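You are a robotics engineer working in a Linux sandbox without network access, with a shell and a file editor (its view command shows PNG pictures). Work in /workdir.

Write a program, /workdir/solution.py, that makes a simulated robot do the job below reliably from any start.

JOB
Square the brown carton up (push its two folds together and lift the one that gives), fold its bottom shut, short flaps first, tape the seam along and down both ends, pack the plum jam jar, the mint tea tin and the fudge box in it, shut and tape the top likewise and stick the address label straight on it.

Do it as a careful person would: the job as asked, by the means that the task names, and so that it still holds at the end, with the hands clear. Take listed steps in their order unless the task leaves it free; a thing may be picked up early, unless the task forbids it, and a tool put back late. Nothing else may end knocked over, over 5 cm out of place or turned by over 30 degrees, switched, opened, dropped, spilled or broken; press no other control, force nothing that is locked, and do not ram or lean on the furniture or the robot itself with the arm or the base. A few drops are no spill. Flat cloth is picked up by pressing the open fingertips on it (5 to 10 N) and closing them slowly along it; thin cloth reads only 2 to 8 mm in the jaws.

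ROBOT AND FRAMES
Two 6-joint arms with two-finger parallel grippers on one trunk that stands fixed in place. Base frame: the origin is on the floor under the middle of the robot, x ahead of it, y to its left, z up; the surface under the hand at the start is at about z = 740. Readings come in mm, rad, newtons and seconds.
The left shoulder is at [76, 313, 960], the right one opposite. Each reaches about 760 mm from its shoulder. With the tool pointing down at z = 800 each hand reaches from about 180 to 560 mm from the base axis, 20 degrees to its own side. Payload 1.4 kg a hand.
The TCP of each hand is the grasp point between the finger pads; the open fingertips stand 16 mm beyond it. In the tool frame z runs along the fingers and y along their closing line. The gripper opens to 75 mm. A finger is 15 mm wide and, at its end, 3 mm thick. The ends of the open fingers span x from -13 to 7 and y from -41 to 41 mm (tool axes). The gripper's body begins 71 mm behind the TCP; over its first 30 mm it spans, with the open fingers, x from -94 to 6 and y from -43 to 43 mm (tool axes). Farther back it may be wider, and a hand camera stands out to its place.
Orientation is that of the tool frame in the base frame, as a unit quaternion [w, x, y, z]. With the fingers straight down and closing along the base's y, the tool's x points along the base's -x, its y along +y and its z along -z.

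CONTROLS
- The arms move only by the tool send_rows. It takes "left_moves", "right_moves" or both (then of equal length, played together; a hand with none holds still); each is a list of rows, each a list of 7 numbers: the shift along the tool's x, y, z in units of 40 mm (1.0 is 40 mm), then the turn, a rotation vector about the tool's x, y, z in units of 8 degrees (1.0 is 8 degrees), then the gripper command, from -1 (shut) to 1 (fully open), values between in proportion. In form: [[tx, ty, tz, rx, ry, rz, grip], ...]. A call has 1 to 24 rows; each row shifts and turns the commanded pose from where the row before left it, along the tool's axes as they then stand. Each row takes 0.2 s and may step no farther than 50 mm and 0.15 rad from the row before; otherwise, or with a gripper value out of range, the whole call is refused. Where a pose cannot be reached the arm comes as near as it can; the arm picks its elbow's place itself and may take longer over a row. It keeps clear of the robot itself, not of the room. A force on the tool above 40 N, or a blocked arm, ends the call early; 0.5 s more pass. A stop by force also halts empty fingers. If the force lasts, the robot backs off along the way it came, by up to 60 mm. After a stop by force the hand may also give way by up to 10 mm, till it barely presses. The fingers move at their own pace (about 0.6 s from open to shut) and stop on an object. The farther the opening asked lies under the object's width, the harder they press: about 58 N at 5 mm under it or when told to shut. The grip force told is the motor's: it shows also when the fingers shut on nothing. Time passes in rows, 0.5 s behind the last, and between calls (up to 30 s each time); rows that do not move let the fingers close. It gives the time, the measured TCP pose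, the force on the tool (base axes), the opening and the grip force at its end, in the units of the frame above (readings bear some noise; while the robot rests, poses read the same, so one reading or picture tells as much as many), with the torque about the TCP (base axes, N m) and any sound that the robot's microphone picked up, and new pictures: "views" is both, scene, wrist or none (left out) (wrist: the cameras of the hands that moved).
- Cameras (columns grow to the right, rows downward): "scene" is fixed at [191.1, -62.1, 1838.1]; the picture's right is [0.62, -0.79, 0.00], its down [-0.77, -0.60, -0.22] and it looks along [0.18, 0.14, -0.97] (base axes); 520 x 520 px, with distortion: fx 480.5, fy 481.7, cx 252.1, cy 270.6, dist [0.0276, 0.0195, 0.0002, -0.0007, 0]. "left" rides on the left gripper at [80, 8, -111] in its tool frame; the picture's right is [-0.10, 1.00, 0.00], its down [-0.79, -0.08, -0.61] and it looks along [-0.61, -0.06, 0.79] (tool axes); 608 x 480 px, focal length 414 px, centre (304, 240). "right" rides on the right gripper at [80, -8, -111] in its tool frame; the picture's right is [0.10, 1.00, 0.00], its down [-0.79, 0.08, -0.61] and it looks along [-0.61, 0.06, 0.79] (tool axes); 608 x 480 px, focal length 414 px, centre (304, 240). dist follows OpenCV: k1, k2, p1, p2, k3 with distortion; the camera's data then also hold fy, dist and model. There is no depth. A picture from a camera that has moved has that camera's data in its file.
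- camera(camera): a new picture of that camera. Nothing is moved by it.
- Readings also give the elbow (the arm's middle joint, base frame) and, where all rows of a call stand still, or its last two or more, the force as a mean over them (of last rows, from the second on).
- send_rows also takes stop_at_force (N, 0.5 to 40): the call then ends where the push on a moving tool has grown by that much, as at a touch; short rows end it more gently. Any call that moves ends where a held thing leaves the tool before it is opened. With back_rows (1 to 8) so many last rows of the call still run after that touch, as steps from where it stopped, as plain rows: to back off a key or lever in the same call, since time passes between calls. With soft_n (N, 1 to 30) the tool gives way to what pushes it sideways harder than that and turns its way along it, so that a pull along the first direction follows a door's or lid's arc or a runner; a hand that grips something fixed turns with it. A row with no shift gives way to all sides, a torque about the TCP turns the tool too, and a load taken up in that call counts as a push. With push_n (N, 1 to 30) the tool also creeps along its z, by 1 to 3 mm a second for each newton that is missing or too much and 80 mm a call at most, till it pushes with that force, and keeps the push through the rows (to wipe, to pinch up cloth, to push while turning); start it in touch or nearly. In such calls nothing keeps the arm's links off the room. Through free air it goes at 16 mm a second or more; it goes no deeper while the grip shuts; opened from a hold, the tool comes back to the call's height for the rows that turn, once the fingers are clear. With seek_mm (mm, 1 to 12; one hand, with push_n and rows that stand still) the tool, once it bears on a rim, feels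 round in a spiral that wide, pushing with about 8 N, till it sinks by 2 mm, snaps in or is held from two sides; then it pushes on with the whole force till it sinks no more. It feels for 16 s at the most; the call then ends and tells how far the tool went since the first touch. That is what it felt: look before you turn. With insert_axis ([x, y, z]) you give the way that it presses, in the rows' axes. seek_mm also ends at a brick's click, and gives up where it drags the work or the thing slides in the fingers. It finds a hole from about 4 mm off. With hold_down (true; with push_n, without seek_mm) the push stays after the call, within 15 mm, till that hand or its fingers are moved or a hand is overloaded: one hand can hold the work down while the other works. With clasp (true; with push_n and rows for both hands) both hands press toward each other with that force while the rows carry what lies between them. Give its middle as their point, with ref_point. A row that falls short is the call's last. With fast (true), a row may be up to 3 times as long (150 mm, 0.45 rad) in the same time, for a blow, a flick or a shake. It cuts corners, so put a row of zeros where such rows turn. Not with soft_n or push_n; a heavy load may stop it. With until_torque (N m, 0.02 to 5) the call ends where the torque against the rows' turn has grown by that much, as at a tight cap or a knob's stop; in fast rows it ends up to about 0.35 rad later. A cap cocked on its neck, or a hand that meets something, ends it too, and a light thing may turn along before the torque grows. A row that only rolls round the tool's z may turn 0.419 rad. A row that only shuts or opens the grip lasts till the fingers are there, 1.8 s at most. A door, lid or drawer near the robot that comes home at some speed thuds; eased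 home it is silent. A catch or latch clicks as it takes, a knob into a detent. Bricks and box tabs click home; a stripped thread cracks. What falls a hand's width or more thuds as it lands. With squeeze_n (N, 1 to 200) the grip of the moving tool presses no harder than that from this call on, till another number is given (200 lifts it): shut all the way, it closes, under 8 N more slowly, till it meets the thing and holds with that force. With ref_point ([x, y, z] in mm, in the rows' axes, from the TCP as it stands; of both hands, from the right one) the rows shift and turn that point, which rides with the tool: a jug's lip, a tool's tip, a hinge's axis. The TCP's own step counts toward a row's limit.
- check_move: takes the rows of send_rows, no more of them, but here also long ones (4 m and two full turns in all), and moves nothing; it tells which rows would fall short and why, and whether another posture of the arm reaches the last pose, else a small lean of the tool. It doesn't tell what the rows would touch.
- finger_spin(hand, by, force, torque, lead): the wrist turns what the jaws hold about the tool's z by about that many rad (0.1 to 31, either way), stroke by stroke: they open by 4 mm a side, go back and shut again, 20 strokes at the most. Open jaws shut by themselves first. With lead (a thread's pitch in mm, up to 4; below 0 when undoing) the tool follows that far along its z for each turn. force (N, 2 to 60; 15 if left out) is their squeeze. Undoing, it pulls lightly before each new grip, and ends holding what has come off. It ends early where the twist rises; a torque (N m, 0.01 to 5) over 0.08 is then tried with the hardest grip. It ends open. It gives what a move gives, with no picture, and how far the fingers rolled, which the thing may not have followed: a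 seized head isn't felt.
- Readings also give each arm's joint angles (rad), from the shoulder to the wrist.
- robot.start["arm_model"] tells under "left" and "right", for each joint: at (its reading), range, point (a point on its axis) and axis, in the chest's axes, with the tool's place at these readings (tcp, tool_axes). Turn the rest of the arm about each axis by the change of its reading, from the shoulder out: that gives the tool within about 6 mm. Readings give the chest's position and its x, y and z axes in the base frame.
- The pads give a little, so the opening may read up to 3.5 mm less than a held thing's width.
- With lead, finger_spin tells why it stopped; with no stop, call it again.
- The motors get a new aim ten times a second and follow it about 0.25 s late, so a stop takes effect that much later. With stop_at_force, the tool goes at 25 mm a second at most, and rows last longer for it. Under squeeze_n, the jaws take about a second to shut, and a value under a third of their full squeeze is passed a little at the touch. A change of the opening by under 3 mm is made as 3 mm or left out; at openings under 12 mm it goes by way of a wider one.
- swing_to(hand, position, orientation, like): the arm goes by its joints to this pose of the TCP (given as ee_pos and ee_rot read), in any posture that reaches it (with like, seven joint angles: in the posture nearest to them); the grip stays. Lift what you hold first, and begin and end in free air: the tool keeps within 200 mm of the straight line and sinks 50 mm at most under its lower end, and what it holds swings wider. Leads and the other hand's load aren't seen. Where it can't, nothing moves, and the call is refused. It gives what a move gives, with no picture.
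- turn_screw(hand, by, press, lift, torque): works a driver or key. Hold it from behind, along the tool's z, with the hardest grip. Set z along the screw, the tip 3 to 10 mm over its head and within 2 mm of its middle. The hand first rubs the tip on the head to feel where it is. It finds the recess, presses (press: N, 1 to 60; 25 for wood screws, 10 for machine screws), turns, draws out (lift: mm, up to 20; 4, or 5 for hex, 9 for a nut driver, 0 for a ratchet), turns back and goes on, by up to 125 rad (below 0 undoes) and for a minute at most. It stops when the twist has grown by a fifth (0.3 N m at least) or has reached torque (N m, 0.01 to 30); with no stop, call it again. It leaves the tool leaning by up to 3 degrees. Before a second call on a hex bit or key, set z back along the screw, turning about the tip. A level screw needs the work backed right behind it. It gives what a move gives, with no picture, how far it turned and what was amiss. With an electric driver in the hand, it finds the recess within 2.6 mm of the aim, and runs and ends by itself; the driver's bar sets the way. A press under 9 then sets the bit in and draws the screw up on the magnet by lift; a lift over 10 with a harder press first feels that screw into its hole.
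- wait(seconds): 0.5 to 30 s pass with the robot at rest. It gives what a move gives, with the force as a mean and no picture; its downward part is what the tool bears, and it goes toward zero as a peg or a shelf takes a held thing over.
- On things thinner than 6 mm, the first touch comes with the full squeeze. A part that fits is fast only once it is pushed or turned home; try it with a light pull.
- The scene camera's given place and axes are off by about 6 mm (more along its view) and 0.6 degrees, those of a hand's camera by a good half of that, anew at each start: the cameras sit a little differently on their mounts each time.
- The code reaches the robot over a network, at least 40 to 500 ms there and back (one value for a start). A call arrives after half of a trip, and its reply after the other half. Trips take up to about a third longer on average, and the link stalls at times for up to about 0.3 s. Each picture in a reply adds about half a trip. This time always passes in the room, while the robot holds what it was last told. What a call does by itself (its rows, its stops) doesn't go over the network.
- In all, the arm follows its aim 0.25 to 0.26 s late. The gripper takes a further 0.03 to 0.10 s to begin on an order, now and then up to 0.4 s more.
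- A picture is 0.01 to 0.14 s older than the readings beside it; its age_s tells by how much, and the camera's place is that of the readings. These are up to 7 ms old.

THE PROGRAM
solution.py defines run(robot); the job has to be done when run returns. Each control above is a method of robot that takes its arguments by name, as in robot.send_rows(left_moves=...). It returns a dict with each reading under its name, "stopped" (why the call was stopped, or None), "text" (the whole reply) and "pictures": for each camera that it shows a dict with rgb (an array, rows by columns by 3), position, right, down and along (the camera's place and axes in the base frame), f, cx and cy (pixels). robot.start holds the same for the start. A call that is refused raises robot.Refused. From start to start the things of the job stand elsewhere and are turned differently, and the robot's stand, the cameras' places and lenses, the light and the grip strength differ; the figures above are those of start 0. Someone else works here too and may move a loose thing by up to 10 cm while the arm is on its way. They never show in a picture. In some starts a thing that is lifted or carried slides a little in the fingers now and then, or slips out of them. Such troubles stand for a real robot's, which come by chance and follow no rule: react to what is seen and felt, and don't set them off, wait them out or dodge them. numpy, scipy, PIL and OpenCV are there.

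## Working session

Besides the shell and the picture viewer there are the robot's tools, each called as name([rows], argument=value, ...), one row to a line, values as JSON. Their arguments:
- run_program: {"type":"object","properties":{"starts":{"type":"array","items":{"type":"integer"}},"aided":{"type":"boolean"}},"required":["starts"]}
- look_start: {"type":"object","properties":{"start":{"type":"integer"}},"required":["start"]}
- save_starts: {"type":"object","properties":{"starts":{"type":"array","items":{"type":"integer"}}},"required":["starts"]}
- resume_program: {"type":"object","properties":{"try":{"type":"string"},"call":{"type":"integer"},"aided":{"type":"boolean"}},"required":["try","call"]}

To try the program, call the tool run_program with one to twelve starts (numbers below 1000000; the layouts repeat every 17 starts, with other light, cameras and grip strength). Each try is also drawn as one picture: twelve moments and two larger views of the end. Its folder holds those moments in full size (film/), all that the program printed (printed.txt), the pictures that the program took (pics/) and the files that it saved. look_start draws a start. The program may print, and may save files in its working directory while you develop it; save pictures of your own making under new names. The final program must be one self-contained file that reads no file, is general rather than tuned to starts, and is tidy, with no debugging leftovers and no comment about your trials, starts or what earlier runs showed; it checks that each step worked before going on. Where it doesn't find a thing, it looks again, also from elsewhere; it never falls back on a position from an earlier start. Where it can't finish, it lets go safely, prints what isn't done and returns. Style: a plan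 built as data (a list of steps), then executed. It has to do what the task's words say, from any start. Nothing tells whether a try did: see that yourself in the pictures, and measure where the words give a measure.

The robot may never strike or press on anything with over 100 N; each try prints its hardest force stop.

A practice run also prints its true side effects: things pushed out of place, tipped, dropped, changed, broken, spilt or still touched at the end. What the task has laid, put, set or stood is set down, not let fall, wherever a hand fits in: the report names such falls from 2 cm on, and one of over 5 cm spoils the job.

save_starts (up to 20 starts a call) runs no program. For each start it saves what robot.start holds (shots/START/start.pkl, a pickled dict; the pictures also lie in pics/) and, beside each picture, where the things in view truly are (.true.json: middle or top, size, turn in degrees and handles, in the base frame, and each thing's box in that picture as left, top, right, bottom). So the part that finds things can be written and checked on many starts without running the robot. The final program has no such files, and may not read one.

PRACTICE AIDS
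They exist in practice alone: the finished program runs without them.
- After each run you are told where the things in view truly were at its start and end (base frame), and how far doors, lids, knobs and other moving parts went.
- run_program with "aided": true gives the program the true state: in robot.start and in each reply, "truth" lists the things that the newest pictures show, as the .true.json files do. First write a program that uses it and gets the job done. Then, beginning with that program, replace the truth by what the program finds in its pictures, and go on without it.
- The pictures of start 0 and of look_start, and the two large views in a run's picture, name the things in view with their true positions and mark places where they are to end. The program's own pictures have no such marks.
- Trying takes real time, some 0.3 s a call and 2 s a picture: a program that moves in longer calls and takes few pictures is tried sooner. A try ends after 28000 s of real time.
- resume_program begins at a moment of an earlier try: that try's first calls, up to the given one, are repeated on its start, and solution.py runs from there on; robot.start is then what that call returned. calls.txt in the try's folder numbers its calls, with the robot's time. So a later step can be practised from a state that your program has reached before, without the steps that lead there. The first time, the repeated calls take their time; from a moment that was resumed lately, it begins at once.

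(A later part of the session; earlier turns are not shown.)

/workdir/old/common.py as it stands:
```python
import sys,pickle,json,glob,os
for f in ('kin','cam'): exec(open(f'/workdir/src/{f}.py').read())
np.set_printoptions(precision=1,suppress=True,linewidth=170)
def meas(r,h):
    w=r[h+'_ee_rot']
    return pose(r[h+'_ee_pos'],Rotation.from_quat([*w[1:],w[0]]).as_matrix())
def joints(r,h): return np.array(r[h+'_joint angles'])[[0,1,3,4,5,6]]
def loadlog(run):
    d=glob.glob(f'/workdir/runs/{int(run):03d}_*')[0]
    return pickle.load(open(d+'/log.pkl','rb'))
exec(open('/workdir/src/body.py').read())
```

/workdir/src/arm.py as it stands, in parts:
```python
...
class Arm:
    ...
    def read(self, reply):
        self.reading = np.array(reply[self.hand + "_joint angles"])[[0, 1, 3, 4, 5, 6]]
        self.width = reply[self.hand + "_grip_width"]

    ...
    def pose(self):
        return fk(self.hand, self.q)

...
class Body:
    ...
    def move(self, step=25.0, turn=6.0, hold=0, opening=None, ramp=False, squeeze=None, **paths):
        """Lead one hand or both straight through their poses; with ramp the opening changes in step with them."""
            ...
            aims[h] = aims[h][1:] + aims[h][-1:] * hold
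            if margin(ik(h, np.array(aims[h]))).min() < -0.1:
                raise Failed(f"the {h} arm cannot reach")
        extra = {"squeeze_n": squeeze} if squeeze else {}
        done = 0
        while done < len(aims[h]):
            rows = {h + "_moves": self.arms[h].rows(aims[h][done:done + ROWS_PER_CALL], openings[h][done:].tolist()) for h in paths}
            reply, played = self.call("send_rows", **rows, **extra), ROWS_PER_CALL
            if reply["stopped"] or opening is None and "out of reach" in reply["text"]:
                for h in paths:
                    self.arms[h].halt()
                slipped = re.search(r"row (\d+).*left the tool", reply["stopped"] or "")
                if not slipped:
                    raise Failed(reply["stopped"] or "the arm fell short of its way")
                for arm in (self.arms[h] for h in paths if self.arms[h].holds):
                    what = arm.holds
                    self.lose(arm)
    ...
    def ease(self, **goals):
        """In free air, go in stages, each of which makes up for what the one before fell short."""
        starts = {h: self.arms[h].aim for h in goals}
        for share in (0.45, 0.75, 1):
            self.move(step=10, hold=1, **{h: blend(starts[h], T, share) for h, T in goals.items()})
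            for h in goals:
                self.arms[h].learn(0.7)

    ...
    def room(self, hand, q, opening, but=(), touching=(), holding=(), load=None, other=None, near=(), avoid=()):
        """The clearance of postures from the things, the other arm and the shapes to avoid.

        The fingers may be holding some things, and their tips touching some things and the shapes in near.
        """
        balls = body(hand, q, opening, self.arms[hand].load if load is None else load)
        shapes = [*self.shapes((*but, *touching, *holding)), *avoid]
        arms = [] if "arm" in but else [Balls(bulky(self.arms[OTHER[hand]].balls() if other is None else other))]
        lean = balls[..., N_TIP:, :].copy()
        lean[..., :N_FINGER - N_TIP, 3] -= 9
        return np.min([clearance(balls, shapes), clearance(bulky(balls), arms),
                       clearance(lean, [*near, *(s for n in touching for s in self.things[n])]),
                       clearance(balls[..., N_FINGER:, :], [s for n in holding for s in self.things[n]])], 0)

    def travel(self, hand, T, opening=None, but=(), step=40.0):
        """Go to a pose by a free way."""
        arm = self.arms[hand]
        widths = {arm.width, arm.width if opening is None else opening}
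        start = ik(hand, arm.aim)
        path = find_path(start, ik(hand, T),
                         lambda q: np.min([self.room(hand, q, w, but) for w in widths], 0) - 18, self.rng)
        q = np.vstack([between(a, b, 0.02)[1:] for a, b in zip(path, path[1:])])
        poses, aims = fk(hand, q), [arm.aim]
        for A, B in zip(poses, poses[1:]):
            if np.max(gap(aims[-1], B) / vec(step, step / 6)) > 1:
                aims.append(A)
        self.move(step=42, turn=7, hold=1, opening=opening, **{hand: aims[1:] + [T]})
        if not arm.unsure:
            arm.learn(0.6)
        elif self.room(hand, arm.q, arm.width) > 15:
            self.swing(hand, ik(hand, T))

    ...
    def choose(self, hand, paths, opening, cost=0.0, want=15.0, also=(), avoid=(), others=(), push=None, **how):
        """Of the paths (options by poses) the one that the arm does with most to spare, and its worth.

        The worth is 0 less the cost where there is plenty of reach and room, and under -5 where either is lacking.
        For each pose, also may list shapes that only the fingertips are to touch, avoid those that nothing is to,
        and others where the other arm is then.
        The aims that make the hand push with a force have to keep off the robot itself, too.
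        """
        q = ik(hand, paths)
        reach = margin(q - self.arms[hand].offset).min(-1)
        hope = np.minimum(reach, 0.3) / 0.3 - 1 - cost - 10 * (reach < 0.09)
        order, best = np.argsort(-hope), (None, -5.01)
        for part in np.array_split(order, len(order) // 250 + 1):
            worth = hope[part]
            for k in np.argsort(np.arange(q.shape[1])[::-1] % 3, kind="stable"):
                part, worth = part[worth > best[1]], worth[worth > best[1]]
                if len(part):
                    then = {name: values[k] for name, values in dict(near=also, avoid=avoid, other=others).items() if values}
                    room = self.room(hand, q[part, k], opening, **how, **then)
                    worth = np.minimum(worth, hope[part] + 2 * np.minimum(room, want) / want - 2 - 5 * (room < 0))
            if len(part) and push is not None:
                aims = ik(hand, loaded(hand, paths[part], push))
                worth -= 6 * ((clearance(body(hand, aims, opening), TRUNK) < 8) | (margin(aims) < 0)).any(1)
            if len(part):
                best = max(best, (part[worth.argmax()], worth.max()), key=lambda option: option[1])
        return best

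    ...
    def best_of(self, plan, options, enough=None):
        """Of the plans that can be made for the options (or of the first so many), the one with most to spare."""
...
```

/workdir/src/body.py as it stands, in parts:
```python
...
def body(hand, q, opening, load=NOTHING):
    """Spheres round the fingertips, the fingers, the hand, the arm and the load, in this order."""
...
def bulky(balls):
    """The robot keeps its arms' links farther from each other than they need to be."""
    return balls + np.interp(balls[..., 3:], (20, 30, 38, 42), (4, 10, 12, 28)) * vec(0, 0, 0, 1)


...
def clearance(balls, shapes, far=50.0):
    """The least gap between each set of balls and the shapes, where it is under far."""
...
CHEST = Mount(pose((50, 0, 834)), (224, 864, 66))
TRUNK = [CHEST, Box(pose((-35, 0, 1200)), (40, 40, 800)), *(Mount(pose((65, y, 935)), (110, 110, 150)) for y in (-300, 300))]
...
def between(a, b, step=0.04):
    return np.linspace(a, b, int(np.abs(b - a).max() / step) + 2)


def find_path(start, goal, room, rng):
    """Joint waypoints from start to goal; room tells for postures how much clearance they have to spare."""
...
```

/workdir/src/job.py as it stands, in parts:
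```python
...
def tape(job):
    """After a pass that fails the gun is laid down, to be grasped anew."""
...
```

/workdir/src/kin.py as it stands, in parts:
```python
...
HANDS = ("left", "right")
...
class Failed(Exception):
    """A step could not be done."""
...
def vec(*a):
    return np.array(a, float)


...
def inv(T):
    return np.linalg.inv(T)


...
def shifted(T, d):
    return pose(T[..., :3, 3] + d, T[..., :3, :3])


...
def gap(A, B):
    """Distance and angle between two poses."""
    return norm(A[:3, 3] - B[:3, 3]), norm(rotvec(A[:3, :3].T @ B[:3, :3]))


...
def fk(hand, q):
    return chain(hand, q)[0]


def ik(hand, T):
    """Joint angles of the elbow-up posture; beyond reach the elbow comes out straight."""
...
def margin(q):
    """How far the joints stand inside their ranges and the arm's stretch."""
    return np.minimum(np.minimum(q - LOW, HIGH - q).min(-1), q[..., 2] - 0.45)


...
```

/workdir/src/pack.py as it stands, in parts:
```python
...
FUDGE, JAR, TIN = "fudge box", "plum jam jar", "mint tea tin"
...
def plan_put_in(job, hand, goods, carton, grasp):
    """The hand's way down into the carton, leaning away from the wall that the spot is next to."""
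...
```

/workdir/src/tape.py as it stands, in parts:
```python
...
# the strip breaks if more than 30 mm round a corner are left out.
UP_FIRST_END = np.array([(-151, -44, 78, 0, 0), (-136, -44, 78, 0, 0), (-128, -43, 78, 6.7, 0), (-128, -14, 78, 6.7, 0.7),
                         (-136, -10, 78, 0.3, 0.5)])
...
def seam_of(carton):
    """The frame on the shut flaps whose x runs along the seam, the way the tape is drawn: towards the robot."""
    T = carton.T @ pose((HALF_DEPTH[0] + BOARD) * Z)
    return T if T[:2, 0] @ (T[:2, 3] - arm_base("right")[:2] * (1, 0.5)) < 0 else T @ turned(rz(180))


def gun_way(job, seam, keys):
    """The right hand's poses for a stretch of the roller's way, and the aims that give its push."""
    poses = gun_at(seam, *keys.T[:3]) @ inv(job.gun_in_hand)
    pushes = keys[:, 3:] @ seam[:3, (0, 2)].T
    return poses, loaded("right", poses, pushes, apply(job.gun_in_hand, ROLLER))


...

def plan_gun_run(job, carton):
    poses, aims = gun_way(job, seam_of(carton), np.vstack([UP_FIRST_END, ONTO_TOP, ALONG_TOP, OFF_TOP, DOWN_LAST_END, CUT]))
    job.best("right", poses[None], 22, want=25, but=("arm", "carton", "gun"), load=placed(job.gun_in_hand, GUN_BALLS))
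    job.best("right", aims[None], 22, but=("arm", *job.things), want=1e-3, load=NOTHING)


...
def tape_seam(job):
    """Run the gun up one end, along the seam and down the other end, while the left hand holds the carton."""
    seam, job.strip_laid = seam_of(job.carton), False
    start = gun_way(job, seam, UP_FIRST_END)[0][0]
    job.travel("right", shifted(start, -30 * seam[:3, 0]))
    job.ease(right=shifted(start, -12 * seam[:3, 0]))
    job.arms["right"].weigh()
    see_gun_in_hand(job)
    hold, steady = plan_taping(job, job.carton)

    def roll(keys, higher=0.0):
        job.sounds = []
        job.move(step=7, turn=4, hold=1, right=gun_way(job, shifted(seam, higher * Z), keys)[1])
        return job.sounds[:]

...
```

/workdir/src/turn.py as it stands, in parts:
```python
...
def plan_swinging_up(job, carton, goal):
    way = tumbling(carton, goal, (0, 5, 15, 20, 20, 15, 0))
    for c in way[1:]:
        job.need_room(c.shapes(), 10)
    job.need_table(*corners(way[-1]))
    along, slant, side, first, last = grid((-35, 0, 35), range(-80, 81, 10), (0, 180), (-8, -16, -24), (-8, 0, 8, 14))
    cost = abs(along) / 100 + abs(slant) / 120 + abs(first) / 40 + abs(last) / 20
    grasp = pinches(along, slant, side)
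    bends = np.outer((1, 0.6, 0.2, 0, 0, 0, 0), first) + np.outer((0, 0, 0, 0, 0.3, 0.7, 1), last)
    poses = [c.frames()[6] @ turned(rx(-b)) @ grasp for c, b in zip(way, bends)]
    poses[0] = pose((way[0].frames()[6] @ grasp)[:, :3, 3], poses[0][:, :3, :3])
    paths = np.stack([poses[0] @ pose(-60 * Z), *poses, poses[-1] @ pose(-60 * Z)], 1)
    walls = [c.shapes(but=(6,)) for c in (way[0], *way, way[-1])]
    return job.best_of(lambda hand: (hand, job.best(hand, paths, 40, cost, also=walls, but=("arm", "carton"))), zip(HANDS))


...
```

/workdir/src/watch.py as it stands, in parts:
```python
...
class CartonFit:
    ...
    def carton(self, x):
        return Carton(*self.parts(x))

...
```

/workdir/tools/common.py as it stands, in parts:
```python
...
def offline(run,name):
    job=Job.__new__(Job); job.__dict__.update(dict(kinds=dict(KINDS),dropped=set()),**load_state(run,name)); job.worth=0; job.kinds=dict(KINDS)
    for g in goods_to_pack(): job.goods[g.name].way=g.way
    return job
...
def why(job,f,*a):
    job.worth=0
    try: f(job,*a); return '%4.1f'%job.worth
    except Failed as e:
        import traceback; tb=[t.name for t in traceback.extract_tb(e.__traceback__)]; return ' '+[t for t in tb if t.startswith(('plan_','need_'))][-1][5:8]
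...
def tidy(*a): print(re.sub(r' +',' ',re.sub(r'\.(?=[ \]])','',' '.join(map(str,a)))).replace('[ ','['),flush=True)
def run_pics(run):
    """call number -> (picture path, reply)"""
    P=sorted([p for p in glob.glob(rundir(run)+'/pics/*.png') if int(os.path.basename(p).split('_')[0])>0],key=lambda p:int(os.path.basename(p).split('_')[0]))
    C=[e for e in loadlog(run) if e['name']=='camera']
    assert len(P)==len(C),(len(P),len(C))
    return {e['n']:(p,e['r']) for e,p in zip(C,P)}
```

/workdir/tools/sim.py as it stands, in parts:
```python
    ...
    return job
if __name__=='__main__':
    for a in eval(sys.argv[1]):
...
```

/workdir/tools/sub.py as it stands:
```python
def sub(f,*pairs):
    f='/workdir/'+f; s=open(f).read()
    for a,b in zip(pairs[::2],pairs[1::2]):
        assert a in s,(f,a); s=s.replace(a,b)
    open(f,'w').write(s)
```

```bash
cd /workdir && cp -r src old/src_1340 && cat > /tmp/e.py <<'E'
exec(open('tools/sub.py').read().split("if __name__")[0])
sub('src/arm.py',
'''            if reply["stopped"] or opening is None and "out of reach" in reply["text"]:''',
'''            if reply["stopped"] or ("out of reach" if opening is None else "would meet") in reply["text"]:''',
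'''        return np.min([clearance(balls, shapes), clearance(bulky(balls), arms),
''','''        return np.min([clearance(balls, shapes), clearance(bulky(balls), arms), self.own_room(hand, q, opening),
''',
'''    def travel(self, hand, T, opening=None, but=(), step=40.0):
        """Go to a pose by a free way."""
        arm = self.arms[hand]
        widths = {arm.width, arm.width if opening is None else opening}
        start = ik(hand, arm.aim)
        path = find_path(start, ik(hand, T),
                         lambda q: np.min([self.room(hand, q, w, but) for w in widths], 0) - 18, self.rng)
        q = np.vstack([between(a, b, 0.02)[1:] for a, b in zip(path, path[1:])])
        poses, aims = fk(hand, q), [arm.aim]
        for A, B in zip(poses, poses[1:]):
            if np.max(gap(aims[-1], B) / vec(step, step / 6)) > 1:
                aims.append(A)
        self.move(step=42, turn=7, hold=1, opening=opening, **{hand: aims[1:] + [T]})
''','''    def own_room(self, hand, q, opening):
        """The robot keeps off its chest by its own readings, and with a margin."""
        return clearance(body(hand, q - self.arms[hand].offset, opening), [CHEST], 60) - 10

    def travel(self, hand, T, opening=None, but=()):
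        """Go to a pose by a free way, slowly where it is narrow; the fingers move once they are clear."""
        def room(q):
            return np.min([self.room(hand, q, w, but) for w in {arm.width, arm.width if opening is None else opening}], 0)

        arm = self.arms[hand]
        path = find_path(ik(hand, arm.aim), ik(hand, T), lambda q: room(q) - 18, self.rng)
        q = np.vstack([between(a, b, 0.015)[1:] for a, b in zip(path, path[1:])])
        poses, aims, rooms = fk(hand, q), [arm.aim], []
        for A, B, free in zip(poses, poses[1:], room(q)):
            if np.max(gap(aims[-1], B) / vec(6, 1)) > np.clip(free / 5, 2.5, 6.6):
                aims.append(A)
                rooms.append(free)
        cramped = 0 if opening in (None, arm.opening) else np.argmax(np.r_[rooms, 0] > 15)
        if cramped:
            self.move(step=42, turn=7, **{hand: aims[1:cramped + 2]})
        self.move(step=42, turn=7, hold=1, opening=opening, **{hand: aims[1 + cramped + bool(cramped):] + [T]})
''',
'''                worth -= 6 * ((clearance(body(hand, aims, opening), TRUNK) < 8) | (margin(aims) < 0)).any(1)''',
'''                worth -= 6 * ((self.own_room(hand, aims, opening) < 0) | (margin(aims) < 0)).any(1)''')
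sub('src/turn.py','''*poses, poses[-1] @ pose(-60 * Z)], 1)''','''*poses, shifted(poses[-1] @ pose(-40 * Z), 28 * Z)], 1)''')
sub('src/tape.py','''def plan_gun_run(job, carton):
''','''def plan_gun_run(job, carton):
    if margin(ik("right", gun_way(job, seam_of(carton), LEAD_IN)[0])).min() < 0:
        raise Failed("the far end is out of the gun's reach")
''','''UP_FIRST_END = np''','''LEAD_IN = np.array([(-181, -44, 78, 0, 0), (-163, -44, 78, 0, 0)])
UP_FIRST_END = np''',
'''    start = gun_way(job, seam, UP_FIRST_END)[0][0]
    job.travel("right", shifted(start, -30 * seam[:3, 0]))
    job.ease(right=shifted(start, -12 * seam[:3, 0]))
''','''    far, near = gun_way(job, seam, LEAD_IN)[0]
    job.travel("right", far)
    job.ease(right=near)
''')
E
python3 /tmp/e.py; cat src/pack.py; cat tools/sim.py
```

```text
# ---------------------------------------------------------------- packing

FUDGE, JAR, TIN = "fudge box", "plum jam jar", "mint tea tin"
FLOOR = TABLE + 8
# Ways down into the carton: the height over the floor, how far ahead of the spot, and how far tipped back.
# The hand barely fits, and its camera has to pass the near flap's edge with room to spare.
LENGTHWISE_IN = np.array([(205, 36, 13), (125, 38, 13), (69, 42, 21), (39, 42, 26), (21, 22, 11), (0, 0, 0)])
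INTO_CORNER = np.array([(205, -12, 0), (150, -12, 0), (100, -8, 0), (55, 0, 0), (25, 0, 0), (0, 0, 0)])


class Goods:
    """A thing to pack; its frame is in the middle of its foot. Its spot leaves the near flap room to swing in."""

    def __init__(self, name, size, squeeze, weight, spot, way, grips):
        self.name, self.size, self.squeeze, self.weight = name, vec(*size), squeeze, weight
        self.spot, self.way, self.round = vec(*spot), way, size[0] == size[1]
        self.grasps = [pose((along, 0, size[2] - depth), down(0, lean)) @ pose(-TOE) for lean, along, depth in grips]
        self.opening, self.taken_at, self.grasp, self.packed = size[1] + 19, None, None, False

    def in_place(self, carton):
        return carton.T @ pose((*self.spot, FLOOR - carton.T[2, 3]))

    def shape(self, T):
        return (Cylinder if self.round else Box)(T @ pose(self.size[2] / 2 * Z), self.size)

    def balls(self):
        x, y, height = self.size / 2 - 8
        rim = circle(y, 0, 8) if self.round else grid(np.linspace(-x, x, 4), (-y, y), (0,)).T
        return np.c_[np.vstack([rim, rim + (2 * height + 8) * Z]), np.full(2 * len(rim), 8)]


def goods_to_pack():
    slanting = [(lean, 0, 24) for lean in range(45, 61, 5)]
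    return [Goods(FUDGE, (100, 45, 40), 22, 1.6, (3, 0), LENGTHWISE_IN, ((15, 20, 28), (20, 28, 28), (24, 34, 28))),
            Goods(JAR, (54, 54, 68), 35, 2.4, (81, 44), INTO_CORNER, slanting),
            Goods(TIN, (51, 51, 70), 22, 1.2, (82, -40), INTO_CORNER, slanting)]


def picking(grasps):
    """Hand poses before a grasp, at it and with the thing lifted."""
    return np.stack([shifted(grasps @ pose(-25 * Z), 35 * Z), grasps, shifted(grasps, 40 * Z)], -3)


def plan_pick(job, hand, goods, F, grasp):
    heading, = grid(range(0, 360, 10) if goods.round else (0, 180))
    paths = picking(F @ turned(rz(heading)) @ grasp)
    return job.best(hand, paths, goods.opening, want=20, but=("arm", goods.name), touching=("table", "tray"))


def plan_put_in(job, hand, goods, carton, grasp):
    """The hand's way down into the carton, leaning away from the wall that the spot is next to."""
    heights, ahead, tipped = goods.way.T
    aside = np.sign(goods.spot[1])
    yaw, tilt, shift, pitch = grid(range(0, 17, 4), range(4, 15, 2), (0,), (-5, 0, 5)) if aside else grid((0,), (0,), range(-4, 7, 2), range(-6, 7, 3))
    spots = np.c_[goods.spot[0] + ahead, goods.spot[1] * np.interp(heights, (55, 150), (1, 0.85)), heights + FLOOR - carton.T[2, 3]]
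    spots = spots + np.c_[shift, 0 * shift, np.hypot(goods.size[0] * sin(pitch), goods.size[1] * sin(tilt)) / 2][:, None]
    paths = carton.T @ pose(spots, (rz(aside * yaw) @ rx(aside * tilt) @ ry(pitch))[:, None] @ ry(-tipped)) @ grasp
    inside = [Box(b.T, 2 * b.half - (0, 4, 0)) for b in carton.shapes()] + [g.shape(g.in_place(carton)) for g in job.goods.values() if g.packed]
    return job.best(hand, paths, goods.size[1] + 7, tilt / 20 + yaw / 80 + abs(shift) / 20 + abs(pitch) / 12, want=9,
                    but=("arm", "carton", goods.name), avoid=[inside] * len(heights), load=NOTHING)


def plan_packing(job, goods, F):
    """A hand and a grasp with which the goods can be picked up from F and go into the carton."""
    def plan(hand, grasp):
        plan_pick(job, hand, goods, F, grasp)
        plan_put_in(job, hand, goods, job.carton, grasp)
        return hand, grasp

    return job.best_of(plan, itertools.product(HANDS, goods.grasps))


def plan_moving(job, hand, goods, F, goal):
    """The way to move the goods over the table with whatever grasp the hand can make; they roll into line as it shuts."""
    if clearance(placed(goal, goods.balls()), job.shapes(("table", goods.name))) < 12:
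        raise Failed(f"no room for the {goods.name}")
    job.need_table(*apply(goal, rectangle(*goods.size[:2])))
    headings = range(0, 360, 30 if goods.round else 180)
    lean, heading, flip, roll, twist, along = grid(range(-50, 61, 10), headings, headings,
                                                   *[(0,)] * 3 if goods.round else (range(-12, 13, 6), (-14, 0, 14), range(-24, 25, 12)))
    at = turned(rz(heading)) @ pose(np.outer(along, X) + (goods.size[2] - 22) * Z)
    hold = turned(down(0, lean)) @ pose(-TOE)
    paths = np.hstack([picking(F @ at @ turned(rz(twist) @ rx(roll)) @ hold), picking(goal @ turned(rz(flip)) @ at @ hold)[:, ::-1]])
    return job.best(hand, paths, goods.opening, abs(lean) / 100 + abs(roll) / 16 + abs(twist) / 28 + abs(along) / 60, want=20,
                    but=("arm", goods.name), touching=("table", "tray"))


def pick_up(job, hand, goods, plan):
    arm = job.arms[hand]
    job.park(OTHER[hand])
    path = approach(job, hand, goods.name, goods.opening, plan)
    job.ease(**{hand: path[1]})
    job.grasp(hand, goods.size[1] - 10, goods.size[1] + 9, goods.name, path[0], goods.squeeze)
    F = job.frame(goods.name)
    heading = bearing(inv(F) @ path[1, :, 1]) - 90
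    F = F @ turned(rz(heading if goods.round else 180 * round(heading / 180)))
    goods.taken_at, goods.grasp = F, inv(F) @ path[1]
    arm.load, arm.weight = placed(inv(goods.grasp), goods.balls()), (goods.weight, apply(inv(goods.grasp), goods.size[2] / 2 * Z))
    job.move(step=12, hold=1, **{hand: path[2]})
    return path


def plan_setting_ready(job, goods):
    """A hand, and a place on the table to which it can move the goods and from which they can be packed."""
    def plan(hand, place):
        plan_moving(job, hand, goods, job.frame(goods.name), flat(*place, TABLE))
        plan_packing(job, goods, flat(*place, TABLE))
        return hand, place

    options = []
    for hand in HANDS:
        spots = grid(range(300, 561, 25), -SIDE[hand] * np.arange(100, 451, 25), (0,) if goods.round else range(-60, 61, 20)).T
        spots = spots[job.on_table(spots) > 65]
        frames = flat(*spots.T, TABLE)
        free = clearance(placed(frames, goods.balls()), job.shapes(("table", goods.name)), 100.0)
        ease = np.minimum(margin(ik(hand, frames @ goods.grasps[0])), 0.4) + free / 150
        if any(can(plan_moving, job, hand, goods, job.frame(goods.name), F) for F in frames[np.argsort(-ease)[:60:12]]):
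            options += [(hand, spot) for spot in spots[np.argsort(-ease)][:60]]
    return job.best_of(plan, options, 4)


def set_down(job, hand, goods, path, place):
    job.travel(hand, path[0])
    job.ease(**{hand: shifted(path[1], 8 * Z)})
    job.move(step=6, hold=1, **{hand: shifted(path[1], -3 * Z)})
    job.put(goods.name, place)
    job.release(hand, goods.opening, path[2])


def set_back(job, hand, goods):
    set_down(job, hand, goods, picking(goods.taken_at @ goods.grasp)[::-1], job.places[goods.name])


def set_ready(job, goods):
    """Set the goods down where they can be taken as the carton needs it."""
    hand, place = plan_setting_ready(job, goods)
    path = pick_up(job, hand, goods, lambda: plan_moving(job, hand, goods, job.frame(goods.name), flat(*place, TABLE)))
    job.kinds[goods.name] = KINDS[goods.name]
    set_down(job, hand, goods, path[3:], place)


def put_in(job, hand, goods):
    arm = job.arms[hand]
    job.travel(hand, plan_put_in(job, hand, goods, job.carton, goods.grasp)[0])
    see_goods_in_hand(job, hand, goods)
    path = plan_put_in(job, hand, goods, job.carton, goods.grasp)
    job.ease(**{hand: path[1]})
    for k, (T, slack) in enumerate(zip([*path[2:-1], shifted(path[-1], -5 * Z)], (10, 10, 10, 20))):
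        job.move(step=8, hold=1, **{hand: T})
        if arm.pose[2, 3] - T[2, 3] > slack:
            job.move(step=12, **{hand: path[k + 1::-1]})
            raise Failed(f"the {goods.name} met something on its way into the carton")
    goods.packed = True
    job.release(hand, goods.size[1] + 7, *path[-2::-1])


def take_goods(job, goods):
    find(job, goods.name)
    if not can(plan_packing, job, goods, job.frame(goods.name)):
        for other in job.goods.values():
            if other is not goods and not other.packed and not can(plan_setting_ready, job, goods):
                set_ready(job, other)
        set_ready(job, goods)
        find(job, goods.name)
    hand, grasp = plan_packing(job, goods, job.frame(goods.name))
    pick_up(job, hand, goods, lambda: plan_pick(job, hand, goods, job.frame(goods.name), grasp))


def pack(job, name):
    goods, hand = job.goods[name], job.holder(name)
    if hand and not can(plan_put_in, job, hand, goods, job.carton, goods.grasp):
        set_back(job, hand, goods)
    if not job.holder(name):
        take_goods(job, goods)
    put_in(job, job.holder(name), goods)
# planning-only run of the whole chain against a robot that goes where it is told:  tools/par tools/sim.py '[(layout,seed),..]'
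exec(open('/workdir/tools/common.py').read())
import traceback
class Fake:
    class Refused(Exception): pass
DRIFT={'draw':((3,1,1),(6,5,4)),'lift':((5,1,0),(3,4,1)),'push':((0,5,-1),(2,1,1)),'set the':((2,3,-1),(5,8,3)),'stand':((9,-3,0),(6,2,1)),'far short':((4,-2,0),(4,2,1)),
       "bottom's second":((0,0,0),(3,22,2)),'turn':((0,0,0),(4,2,3)),'bring':((0,0,0),(4,4,2))}
def call(job,name,**a):
    job.moves+=name!='camera'; job.calls+=1
    for h,arm in job.arms.items():
        arm.reading=(np.delete(a['like'],2) if name=='swing_to' and a['hand']==h else ik(h,arm.aim)-arm.offset); arm.width=arm.width if arm.holds else arm.opening
    job.sounds+=['rip']; return dict(stopped=None,text='')
Body.call=call
_rows=Arm.rows
def rows(arm,aims,op):
    q=ik(arm.hand,np.array(aims)); c=clearance(body(arm.hand,q,op[-1]),TRUNK).min(); m=margin(q-arm.offset).min()
    if c<2 or m<0.02:
        fr=[f.name for f in traceback.extract_stack() if f.name not in('rows','move','<dictcomp>','ease')][-1]; J.notes.append(f'{J.n}:{fr} tr{c:.0f} m{m:.2f}')
    return _rows(arm,aims,op)
Arm.rows=rows
def grasp(job,hand,a,b,what,*r,**k): job.grip(hand,0); job.arms[hand].holds=what; job.arms[hand].width=(a+b)/2; job.things.pop(what,None)
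Body.grasp=grasp; Body.look=lambda job,c:FakeView; Arm.learn=lambda *a:None
def feel_down(job,**p): job.move(**p); return p
Body.feel_down=feel_down
def locate(*a): return True
def see_near(*a): return True
def fit_held(job,views,frames,spread,*a): return 0*spread
_lah=look_at_held
def look_at_held(job,*a):
    V=_lah(job,*a)
    if not V: job.notes.append(f'{job.n}:no held view')
    return V
class FakeView: T=pose((0,0,2000))
_loosen=loosen
def loosen(job):
    try: _loosen(job)
    except Failed as e:
        if 'rim' not in str(e): raise
    job.expect(lying(job.carton.base(),14))
def sim_see(job):
    if job.seen is job.carton and job.seen_at==job.moves: return
    clear_hands(job); c=job.carton; m,s=next((v for k,v in DRIFT.items() if k in job.what),((0,0,0),(1.5,1.5,.7))); d=job.noise.normal(m,s)
    if abs(c.T[2,1])>.5: c=lying(c.base()+d,c.shear+job.noise.normal(0,1)*(c.shear>5))
    else: c=Carton(shifted(flat(*c.T[:2,3])@turned(rz(d[2]))@flat(*-c.T[:2,3])@c.T,d*(1,1,0)),c.shear-6*('stand' in job.what),c.flaps+np.r_[job.noise.normal(0,1.5,4),0,0,0,0])
    job.expect(c); middle=corners(c).mean(0)
    n=sum(can(job.look_at,h,middle,430,bearing(middle-arm_base(h))+15*SIDE[h],55) for h in HANDS if not job.arms[h].holds)
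    if not n: job.notes.append(f'{job.n}:no view')
    job.seen,job.seen_at=job.carton,job.moves
look_names=('see_carton','see_tape'); see_carton=sim_see
def attempt(job,what,action):
    try: action(job)
    except Failed as e:
        tb=[t.name for t in traceback.extract_tb(e.__traceback__) if t.name not in('<lambda>','attempt','best','best_of','best_place')]
        note=f'{job.n}:!{">".join(tb[-2:])} {str(e)[:32]}'
        if note not in job.notes: job.notes.append(note)
        for h in HANDS: can(job.back_off,h)
        return str(e)
def simulate(s,seed,first=2,last=99,job=None):
    global J
    J=job=job or layout(s); job.robot=Fake; job.notes=[]; job.calls=0; job.noise=np.random.default_rng(seed+100*s); job.sounds=[]; t=time.time(); job.at={}
    job.goods={g.name:g for g in goods_to_pack()}; job.taping_places={}; job.gun_in_hand=GUN_AS_TAKEN; job.gun_home=job.places['gun']; job.seen=job.carton; job.seen_at=-1
    for k,v in Job.__dict__.get('fresh',lambda j:{})(job).items(): setattr(job,k,v)
    def wrap_(n,st):
        def do(job):
            job.n,job.what=n,st.what; job.at[n]=job.carton; st.do(job)
        return st._replace(do=do,look=sim_see if st.look and st.look.__name__ in look_names else st.look)
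    try: carry_out(job,[wrap_(n,st) for n,st in enumerate(PLAN)][first:last]); end='ok'
    except Failed as e: end=f'FAILED {job.n}'
    c=job.carton
    tidy(f'L{s}/{seed}',end,f'{time.time()-t:.0f}s',*(['at',c.base().round() if abs(c.T[2,1])>.5 else np.r_[c.T[:2,3],wrap(bearing(c.T[:,1])-90,180)].round()] if end!='ok' else []),'; '.join(dict.fromkeys(job.notes)))
    return job
if __name__=='__main__':
    for a in eval(sys.argv[1]):
        try: simulate(*(a if isinstance(a,tuple) else (a,0)))
        except Exception: print(a,traceback.format_exc()[-500:])
```

```bash
cd /workdir && cat > /tmp/e.py <<'E'
exec(open('tools/sub.py').read().split("if __name__")[0])
sub('src/arm.py','''        q = np.vstack([between(a, b, 0.015)[1:] for a, b in zip(path, path[1:])])
        poses, aims, rooms = fk(hand, q), [arm.aim], []
        for A, B, free in zip(poses, poses[1:], room(q)):
            if np.max(gap(aims[-1], B) / vec(6, 1)) > np.clip(free / 5, 2.5, 6.6):
                aims.append(A)
                rooms.append(free)
        cramped = 0 if opening in (None, arm.opening) else np.argmax(np.r_[rooms, 0] > 15)
        if cramped:
            self.move(step=42, turn=7, **{hand: aims[1:cramped + 2]})
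        self.move(step=42, turn=7, hold=1, opening=opening, **{hand: aims[1 + cramped + bool(cramped):] + [T]})
''','''        q = np.vstack([between(a, b, 0.015)[1:] for a, b in zip(path, path[1:])])
        poses, rooms, kept = fk(hand, q), room(q), [0]
        for k in range(1, len(q) - 1):
            if np.max(gap(poses[kept[-1]], poses[k + 1]) / vec(6, 1)) > np.clip(rooms[k] / 5, 2.5, 6.5):
                kept.append(k)
        cramped = 0 if opening in (None, arm.opening) else np.argmax(rooms[kept] > 15)
        if cramped:
            self.move(step=42, turn=7, **{hand: poses[kept[1:cramped + 1]]})
        self.move(step=42, turn=7, hold=1, opening=opening, **{hand: [*poses[kept[cramped + 1:]], T]})
''')
E
python3 /tmp/e.py; for s in 191 193 194 199; do echo $s; sed -n '/^-- 19/,/^-- 20/p' runs/100_start$s/out.txt | grep -v "^==\|^--\|locate\|see_near" | cut -c1-130 | tr -s ' '; n=$(grep -n "put_in" runs/100_start$s/trace.txt | sed -n 8p | cut -d: -f1); sed -n "$n,\$p" runs/100_start$s/trace.txt | grep put_in | head -$([ $s = 199 ] && echo 7 || echo 14) | cut -d' ' -f1,4-11 | tail -n +3 ; done; grep -n "def see_goods_in_hand" -B32 -A22 src/watch.py
```

```text
191
 held [ 0.6 -1.3 1.4] err [-1.8 2.5 -1.6] tilt 11 12 w 53.1
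trouble as I pack the plum jam jar: the plum jam jar met something on its way into the carton
 520 [438 44 794] y-13 sh90 [0 0 1 2]
 held [-0.6 -0.6 -0.5] err [-2.5 1.9 -1.7] tilt 12 12 w 53.1
 544 [437 43 794] y-13 sh91 [0 0 0 2]
 plum jam jar [ 82.1 42.7 -13. ] tilt 0
511 l [511.6 57.8 946.1] F[-0.1 -0.1 0.2] w53
512 l [516.2 59.1 894.8] F[-0.2 -0. 0.1] w53
513 l [523.4 60.3 850.2] F[ 0.5 -0. -0.3]
514 l [529.4 56.6 832.1] F[ 0.9 0.1 -1.7]
515 l [512.1 54. 993.5] F[-0.4 0.1 0.1] w53
526 l [513.2 57.8 976.9] F[-0.5 -0. 0.3] w53
527 l [511.8 55.6 961. ] F[ 0.6 0.1
528 l [512.5 55.5 947.1] F[ 0.4 0. -0.1]
529 l [518.5 60.4 895.6] F[-0.7 -0.2 0.6] w53
530 l [524.9 61.3 849.3] F[-0.1 -0.1 -0.1] w53
531 l [527.9 62.2 822.3] F[-1.3 -0.1 0. ]
532 l [529.5 61.1 795.7] F[-0.9 -0.2 -0.2] w53
193
 held [-3.4 -1.9 -1.6] err [-3.1 -0.8 -1.7] tilt 14 14 w 52.8
trouble as I pack the plum jam jar: the plum jam jar met something on its way into the carton
 499 [473 60 794] y-13 sh92 [0 0 1 0]
 held [ 0.6 1. -1.1] err [-3.2 0.2 -1.4] tilt 14 14 w 52.8
 523 [474 60 794] y-13 sh92 [0 1 0 0]
 plum jam jar [ 78. 41.4 -13. ] tilt 0
489 l [535. 80.6 948.5] F[-0.2 -0.2 0.1] w53
490 l [538.8 79.4 900.4] F[ 1.1 0.1 -1.1]
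491 l [547. 80.3 855.7] F[ 1.4 0.1 -1.1]
492 l [551.4 79.1 834.2] F[ 1.4 0.1 -2.
493 l [566.1 72.8 830.1] F[ 2.5 -0.2 -5.7]
494 l [ 534.8 76.6 1000.6] F[-0. 0.2 0.
505 l [549.6 69. 975.3] F[ 0.5 0.1 -0.1]
506 l [550.4 71. 964.7] F[ 0.1 -0.1 -0.5]
507 l [550.2 69.4 953.4] F[ 0.7 -0. -0.2]
508 l [553.4 73. 900.5] F[-0.1 0.2 -0.1] w53
509 l [561.3 74.4 855.9] F[ 0.2 0.2 -0.2]
510 l [561.1 74.5 827.5] F[ 0.7 0.1 -0.4]
194
 held [0.3 2.2 1.2] err [-1. -2.4 -4.9] tilt 12 12 w 53.3
trouble as I pack the plum jam jar: the plum jam jar met something on its way into the carton
 470 [460 42 794] y-15 sh92 [0 0 0 2]
 held [ 1.1 -0.6 -0.2] err [-1.8 -1.1 -3.6] tilt 14 14 w 53.3
 494 [460 41 794] y-15 sh92 [1 0 0 2]
 plum jam jar [ 82.7 39.3 -13. ] tilt 0
461 l [533.7 47.8 945.8] F[-0.1 -0. -0.1] w53
462 l [536.9 52.5 896.9] F[ 0.1 -0.1 0.
463 l [545.8 51.1 852.3] F[ 0.7 -0. -0.1]
464 l [549.3 50.7 832.4] F[ 1.2 -0.2 -1.2]
465 l [533.6 47.7 997.3] F[-0.4 -0. 0.1] w53
476 l [534.2 48.2 977. ] F[ 0.2 0.
477 l [535.1 48.9 959. ] F[ 0.1 -0.2
478 l [534.2 49.5 947. ] F[ 0.2 -0.2
479 l [538.8 52. 896.2] F[-0.3 0. 0.9] w53
480 l [547.8 53.9 852.1] F[-0.5 -0. 0.9] w53
481 l [549.8 54.2 824.9] F[-1. -0.1 0.9] w53
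482 l [550.7 54.3 798.7] F[-0.8 -0.1 0.5] w53
199
 held [-1.5 3.8 0.2] err [ 1.8 -1.9 -0.5] tilt 12 12 w 52.8
 459 [458 67 794] y-15 sh93 [0 1 0 1]
 plum jam jar [ 80.2 37.5 -13. ] tilt 0
443 l [530. 72.7 947.8] F[ 0.1 0. -0.4]
444 l [535.3 73.5 899.5] F[ 1.1 -0.1 -0.6]
445 l [542.3 77. 853. ] F[ 0.6 -0.1
446 l [542.6 75.7 820.8] F[ 0.7 -0.1 -0.
447 l [544.1 74.8 796.1] F[ 1.5 -0.2 -0.8]
163-                           lambda x: [*job.things["carton"], *solid(frames(x))], 16, 300)
164-    return x * (score > 0.15)
165-
166-
167-def gun_edges(eyes):
168-    drums = ((54.5, ROLL), (12, ROLLER))
169-    rims = [loop(circle(radius, z, 24) + centre) for radius, centre in drums for z in (-25, 25)]
170-    return np.vstack([*rims, loop(circle(37.6, 25, 24) + ROLL), loop(GUN_PLATE), *(sides(radius, -25, 25, eyes, centre) for radius, centre in drums)])
171-
172-
173-def gun_solids(G):
174-    return [Cylinder(G @ pose(ROLL), (109, 109, 50)), Box(G @ pose(5 * X), (108, 23, 28)),
175-            Box(G @ pose((112, 13, -27.5)), (105, 54, 2)), Box(G @ pose((185, -8, -27.5), rz(-25)), (90, 25, 2))]
176-
177-
178-def see_gun_in_hand(job):
179-    """The gun can slide along its handle and swing sideways; whatever else the fit finds is the camera's error."""
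180-    def moved(x):
181-        return pose(x[..., :3] + GUN_GRIPPED, from_rotvec(x[..., 3:])) @ pose(-GUN_GRIPPED)
182-
183-    arm = job.arms["right"]
184-    G = arm.pose @ GUN_AS_TAKEN
185-    views = look_at_held(job, "right", apply(G, ROLL + 30 * X), (-70, -25))
186-    edges = gun_edges(apply(inv(G), np.reshape([view.T[:3, 3] for view in views], (-1, 3))))
187-    slip = moved(fit_held(job, views, lambda x: G @ moved(x), vec(6, 3, 3, 1.2, 6, 1.2), edges, gun_solids) * (1, 0, 0, 0, 1, 0))
188-    astray = norm(apply(slip, ROLLER) - ROLLER)
189-    job.gun_in_hand = GUN_AS_TAKEN @ slip if astray > 6 else GUN_AS_TAKEN
190-    arm.load = placed(job.gun_in_hand, GUN_BALLS)
191-    if astray > 22:
192-        raise Failed("the gun has swung round in the fingers")
193-
194-
195:def see_goods_in_hand(job, hand, goods):
196-    def frames(x):
197-        return T @ pose(x[..., :3], ry(x[..., 3])) @ held
198-
199-    arm, kind = job.arms[hand], KINDS[goods.name]
200-    T, held = arm.pose, inv(goods.grasp)
201-    F = T @ held
202-    views = [job.look(hand), *look_at_held(job, hand, apply(F, goods.size[2] / 2 * Z), [bearing(F[:, 0]) - 80 * SIDE[hand]])]
203-    edges = kind.outline(apply(inv(F), [view.T[:3, 3] for view in views]))
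204-    held = inv(T) @ frames(fit_held(job, views, frames, vec(8, 2, 7, 4), edges, kind.shapes))
205-    goods.grasp, arm.load = inv(held), placed(held, goods.balls())
```

```bash
cd /workdir && for d in runs/100_* runs/099_*; do echo ${d#*start} $(grep -E "^ +(fudge box|plum jam jar|mint tea tin) \[" $d/out.txt | sed 's/fudge box/F/;s/plum jam jar/J/;s/mint tea tin/T/;s/tilt 0//' | tr -s ' ') $(grep -c "met something" $d/out.txt); done; cat exp/aid.py | cut -c1-220
```

```text
190 F [ 13.8 -0.7 -27. ] J [ 77.7 42.9 -13. ] T [ 81.4 -41.4 -12. ] 0
191 F [ 15.5 4.7 -27. ] J [ 82.1 42.7 -13. ] T [ 86.3 -30.7 -12. ] 1
193 F [ 13.5 2. -27. ] J [ 78. 41.4 -13. ] T [ 84.9 -33.8 -12. ] 1
194 F [ 14.1 0.7 -27. ] J [ 82.7 39.3 -13. ] T [ 84. -32.7 -12. ] 1
196 F [ 13.3 -1. -27. ] J [ 78.6 40.9 -13. ] T [ 84.2 -35.5 -12. ] 0
197 0
199 F [ 11.5 -0.6 -27. ] J [ 80.2 37.5 -13. ] T [ 81.6 -33.9 -12. ] 0
201 0
202 F [ 11.1 -3.1 -27. ] J [ 79.1 41.5 -13. ] T [ 83.8 -35.1 -12. ] 0
203 F [ 17.2 -2. -28. ] tilt 3 J [ 84.5 41. -13. ] T [ 87.5 -40. -12. ] 0
170 F [ 6.3 1.4 -28.8] J [ 81.1 42.7 -14.8] T [ 81.1 -33. -13.8] 0
171 F [ 11.8 -1.4 -28.5] J [ 79.9 41.1 -14.5] T [ 83.9 -38.1 -13.5] 1
173 F [ 11.9 0.5 -28.5] J [ 80.2 41.4 -14.5] T [ 82.7 -34.1 -13.5] 0
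174 F [ 11.6 1.5 -27. ] J [ 78. 44.1 -13. ] T [ 81.8 -34.5 -12. ] 0
176 F [ 13.4 1.3 -28. ] J [ 72.4 46.5 -14. ] T [ 83.2 -30.1 -13. ] 2
177 F [ 11.5 -0.1 -31.7] J [ 80.9 39.5 -17.7] T [ 85.2 -33.3 -16.7] 0
178 F [ 11.2 -0.4 -27.8] J [ 79.8 43.2 -13.8] T [ 84.6 -34.4 -12.8] 0
179 F [ 13.6 2.4 -31.1] J [ 81.9 39.9 -17.1] T [ 83.8 -32.8 -16.1] 0
180 F [ 13.5 0.9 -27.1] J [ 78.9 46.3 -13.1] T [ 84.4 -33.1 -12.1] 0
182 F [ 12.2 -0.1 -29.1] J [ 79.6 45.5 -15.1] T [ 86.5 -31.7 -14.1] 0
184 F [ 15.1 1.5 -29.2] tilt 3 J [ 79.6 45.4 -14.2] T [ 85.6 -35.5 -12.2] tilt 1 0
185 0

# ---- truth stand-ins and data collection
DRY_=lambda: globals().get('DRY')
def all_truth(job):
    t={x['name']:x for x in job.robot.start.get('truth',[])}
    for e in job.robot.log:
        for x in e['r'].get('truth',[]): t[x['name']]=x
    return t
def recent_truth(job,n):
    return {x['name']:x for e in job.robot.log[-n:] for x in e['r'].get('truth',[])}
def true_carton(t,old=None):
    W=['front','right','back','left']; fl=np.zeros(8) if old is None else old[1].copy(); sh=2.0 if old is None else old[0]; A=[];B=[]
    for n,e in t.items():
        w=n.split()[2:]
        if not n.startswith('brown carton') or 'now' not in e: continue
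        if w[1]=='wall': sh=180-e['now'] if w[0]=='back' else e['now']
        else: fl[W.index(w[0])+4*(w[1]=='top')]=e['now']
    S=Carton(np.eye(4),sh,fl).shapes()
    for n,e in t.items():
        w=n.split()[2:]
        if not n.startswith('brown carton') or w==['inside']: continue
        k=0 if not w else W.index(w[0])+{'wall':0,'bottom':4,'top':8}[w[1]]
        A.append(S[k].T[:3,3]); B.append(e['centre'])
        if 'axis' in e and k>3: A.append(Carton(np.eye(4),sh,fl).frames()[k,:3,3]); B.append(e['pivot'])
    A,B=np.array(A),np.array(B,float); R=Rotation.align_vectors(B-B.mean(0),A-A.mean(0))[0].as_matrix()
    return pose(B.mean(0)-R@A.mean(0),R),sh,fl
def carton_of(job,t):
    T,sh,fl=true_carton(t,getattr(job,'_tc',None)); job._tc=(sh,fl)
    V=[Carton(T,sh,fl),Carton(T@turned(rx(180)),180-sh,fl[[6,5,4,7,2,1,0,3]])]
    V+=[Carton(c.T@turned(rz(180)),c.shear,c.flaps[[2,3,0,1,6,7,4,5]]) for c in V]
    return min(V,key=lambda c:gap(c.T,job.carton.T)[1])
def cstr(c): return ' '.join(f"at {c.T[:3,3].round()} x{(c.T[:3,0]*100).round()} z{(c.T[:3,2]*100).round()} sh{c.shear:.0f} fl{c.flaps.astype(int)}".replace('.','').split())
def peek(job,cams=('scene',),say=True):
    t={}
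    for c in cams: t.update(truth(job,c))
    c=carton_of(job,t)
    if say: print('  ',job.robot.n,cstr(c))
    return c
def keep(job,kind,**d):
    os.makedirs('data',exist_ok=True)
    with open(f'data/{job.robot.n:04d}_{kind}.pkl','wb') as f: _P(f).dump(dict(d,step=getattr(job,'_what',''),things=job.things,places=dict(job.places),poses={h:a.pose for h,a in job.arms.items()}))
def true_places(t):
    P={n:vec(*t[n]['centre'][:2],t[n]['yaw']) for n in (FUDGE,JAR,TIN) if n in t}
    if 'gift tray' in t: P['tray']=vec(*t['gift tray']['centre'][:2],t['gift tray']['yaw'])
    if 'address label' in t: e=t['address label']; P['feeder']=vec(*apply(flat(*e['centre'][:2],e['yaw']+90),-57*X)[:2],e['yaw']+90)
    if 'blue tape gun' in t: e=t['blue tape gun']; P['gun']=vec(*e['handles'][0][:2],e['yaw'])
    return P
def miss(job,name):
    p=true_places(all_truth(job)).get(name)
    if p is None or name not in job.places: return ''
    e=job.places[name]-p; e[2]=wrap(e[2],180)*(name not in(JAR,TIN)); return e
def _logged(f):
    def g(job,*a,**k):
        r=f(job,*a,**k); name=[x for x in a if isinstance(x,str) and x in KINDS][0]
        if f.__name__=='locate' and len(a[1])<5: keep(job,'locate',views=a[1],name=name,truth=all_truth(job),ok=r,centre=a[2])
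        e=miss(job,name)
        if not r or len(e) and abs(e).max()>4: print('    ',job.robot.n,f.__name__,name,r,job.places.get(name),'err',e)
        return r
    return g
locate,see_near=_logged(locate),_logged(see_near)
_look=Body.look
def look(job,camera):
    v=_look(job,camera); job.robot.views=job.robot.__dict__.get('views',[])[-4:]+[v]; return v
Body.look=look
_see_carton,_see_gun,_see_goods,_shows=see_carton,see_gun_in_hand,see_goods_in_hand,tape_shows
def see_carton(job):
    if job.seen is job.carton and job.seen_at==job.moves: return
    e,n0,before=job.carton,job.robot.n,job.seen
    try: _see_carton(job)
    except Failed: keep(job,'lost',views=job.robot.views,expected=e,seen=before,truth=recent_truth(job,job.robot.n-n0)); raise
    t=recent_truth(job,job.robot.n-n0); c=job.carton; o=''; true=None
    try:
        true=carton_of(job,t); d=(c.T[:3,3]-true.T[:3,3]); o=' | err %.0f %.0f° sh%.0f fl%s'%(norm(d),gap(c.T,true.T)[1],c.shear-true.shear,(c.flaps-true.flaps)[:4].astype(int))
        if norm(d)<3.5 and gap(c.T,true.T)[1]<2 and abs(c.shear-true.shear)<4 and abs(c.flaps-true.flaps)[:4].max()<6: o=''
    except Exception: pass
    keep(job,'carton',views=job.views,expected=e,seen=before,found=c,true=true,truth=t,holds=job.arms['right'].holds)
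    print('    ',job.robot.n,' '.join(f"{c.T[:3,3].round()} y{wrap(bearing(c.T[:,1])-90,180):.0f} sh{c.shear:.0f} {c.flaps[:4].astype(int)}{o}".replace('.','').split()))
    for n,g in job.goods.items():
        if g.packed and n in t and n in job._what: print('      ',n,apply(inv(c.T),t[n]['centre']),'tilt',t[n].get('tilt'))
def tape_shows(job):
    r=_shows(job)
    if not r: print('     tape does not show')
    return r
def see_gun_in_hand(job):
    T=job.arms['right'].pose; n0=job.robot.n; _see_gun(job); G=T@job.gun_in_hand; t=recent_truth(job,job.robot.n-n0).get('blue tape gun')
    keep(job,'gunheld',views=job.robot.views[-3:],G=G,T=T,truth=t,carton=job.carton)
    if t:
        h,c=apply(inv(G),t['handles'][0][:3]),apply(inv(G),t['centre'])-(93.5,16,0); print('     gun',apply(inv(GUN_AS_TAKEN)@job.gun_in_hand,ROLLER)-ROLLER,'err',c+(c-h)*1.4)
def see_goods_in_hand(job,hand,goods):
    T=job.arms[hand].pose; n0=job.robot.n; F0=T@inv(goods.grasp); _see_goods(job,hand,goods); F=T@inv(goods.grasp); t=recent_truth(job,job.robot.n-n0).get(goods.name)
    keep(job,'goodsheld',views=job.robot.views[-2:],name=goods.name,F=F0,found=F,T=T,truth=t,carton=job.carton); m=goods.size[2]/2*Z
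    if t: print('     held',apply(inv(F0)@F,m)-m,'err',apply(inv(F),t['centre'])-m,'tilt',t.get('tilt'),round(np.degrees(np.arccos(F[2,2]))),'w',job.arms[hand].width)
_feel=Body.feel_down
def feel_down(job,**p):
    r=_feel(job,**p); print('     felt',*[round(apply(T,TOE)[2]-TABLE,1) for T in r.values()]); return r
Body.feel_down=feel_down
_works=works
def works(job,step):
    n=[k for k,p in enumerate(PLAN) if p is step][0]
    if step.look and step.look.__name__=='see_carton': step=step._replace(look=see_carton)
    job._what=step.what; n0=job.robot.n; print(f'-- {n} {step.what}')
    ok=_works(job,step)
    if ok:
        job._next=n+1
        if n==1: keep(job,'survey',points=job.points,truth=all_truth(job))
        if job.robot.n>n0: mark(job,str(n+1))
    return ok
def main(job):
    job.sounds=[]
    try: carry_out(job,PLAN[getattr(job,'_next',0):globals().get('LAST',99)]); print('DONE')
    except Failed as e: print('GAVE UP',e); leave_off(job); print('LEFT OFF',job.left[0].what,e)
JOB=Job
```

```bash
cd /workdir && cat > /tmp/a.py <<'E'
exec(open('tools/common.py').read())
for run in ('100_191','100_194','100_199','100_203'):
    job=offline(run,'17'); o=[]
    g=job.goods[FUDGE]
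    for spot in ((3,0),(-2,0)):
        g.spot=vec(*spot); job.worth=0
        try:
            h,P=job.best_of(lambda hand,grasp:(hand,plan_put_in(job,hand,g,job.carton,grasp)@inv(grasp)),itertools.product(HANDS,g.grasps)); o+=[h[0],'%.1f'%job.worth,(inv(job.carton.T)@P[-1])[:2,3]]
        except Failed: o.append('no')
    g.spot=vec(3,0); g.packed=True
    for n,spots in ((JAR,((81,44),(83,46),(85,48))),(TIN,((82,-40),(84,-43),(86,-46)))):
        g=job.goods[n]
        for spot in spots:
            g.spot=vec(*spot); o.append(why(job,lambda j:j.best_of(lambda hand,grasp:plan_put_in(job,hand,g,job.carton,grasp),itertools.product(('left',),g.grasps))))
        g.spot=vec(*spots[1]); g.packed=True
    tidy(run,*o)
E
python3 /tmp/a.py
```

```text
100_191 l -1.0 [3 0] l -1.2 [4 0] -1.4 -1.8 -2.3 -1.5 -1.6 -1.9
100_194 l -1.0 [3 0] l -1.3 [-2 0] -1.1 -1.5 -1.9 -1.5 -1.7 -1.9
100_199 l -1.0 [3 0] l -1.4 [2 0] -1.1 -1.6 -2.0 -1.5 -1.6 -1.9
100_203 l -1.0 [3 -0] l -1.2 [-2 -0] -1.0 -1.3 -1.7 -1.5 -1.6 -1.8
```

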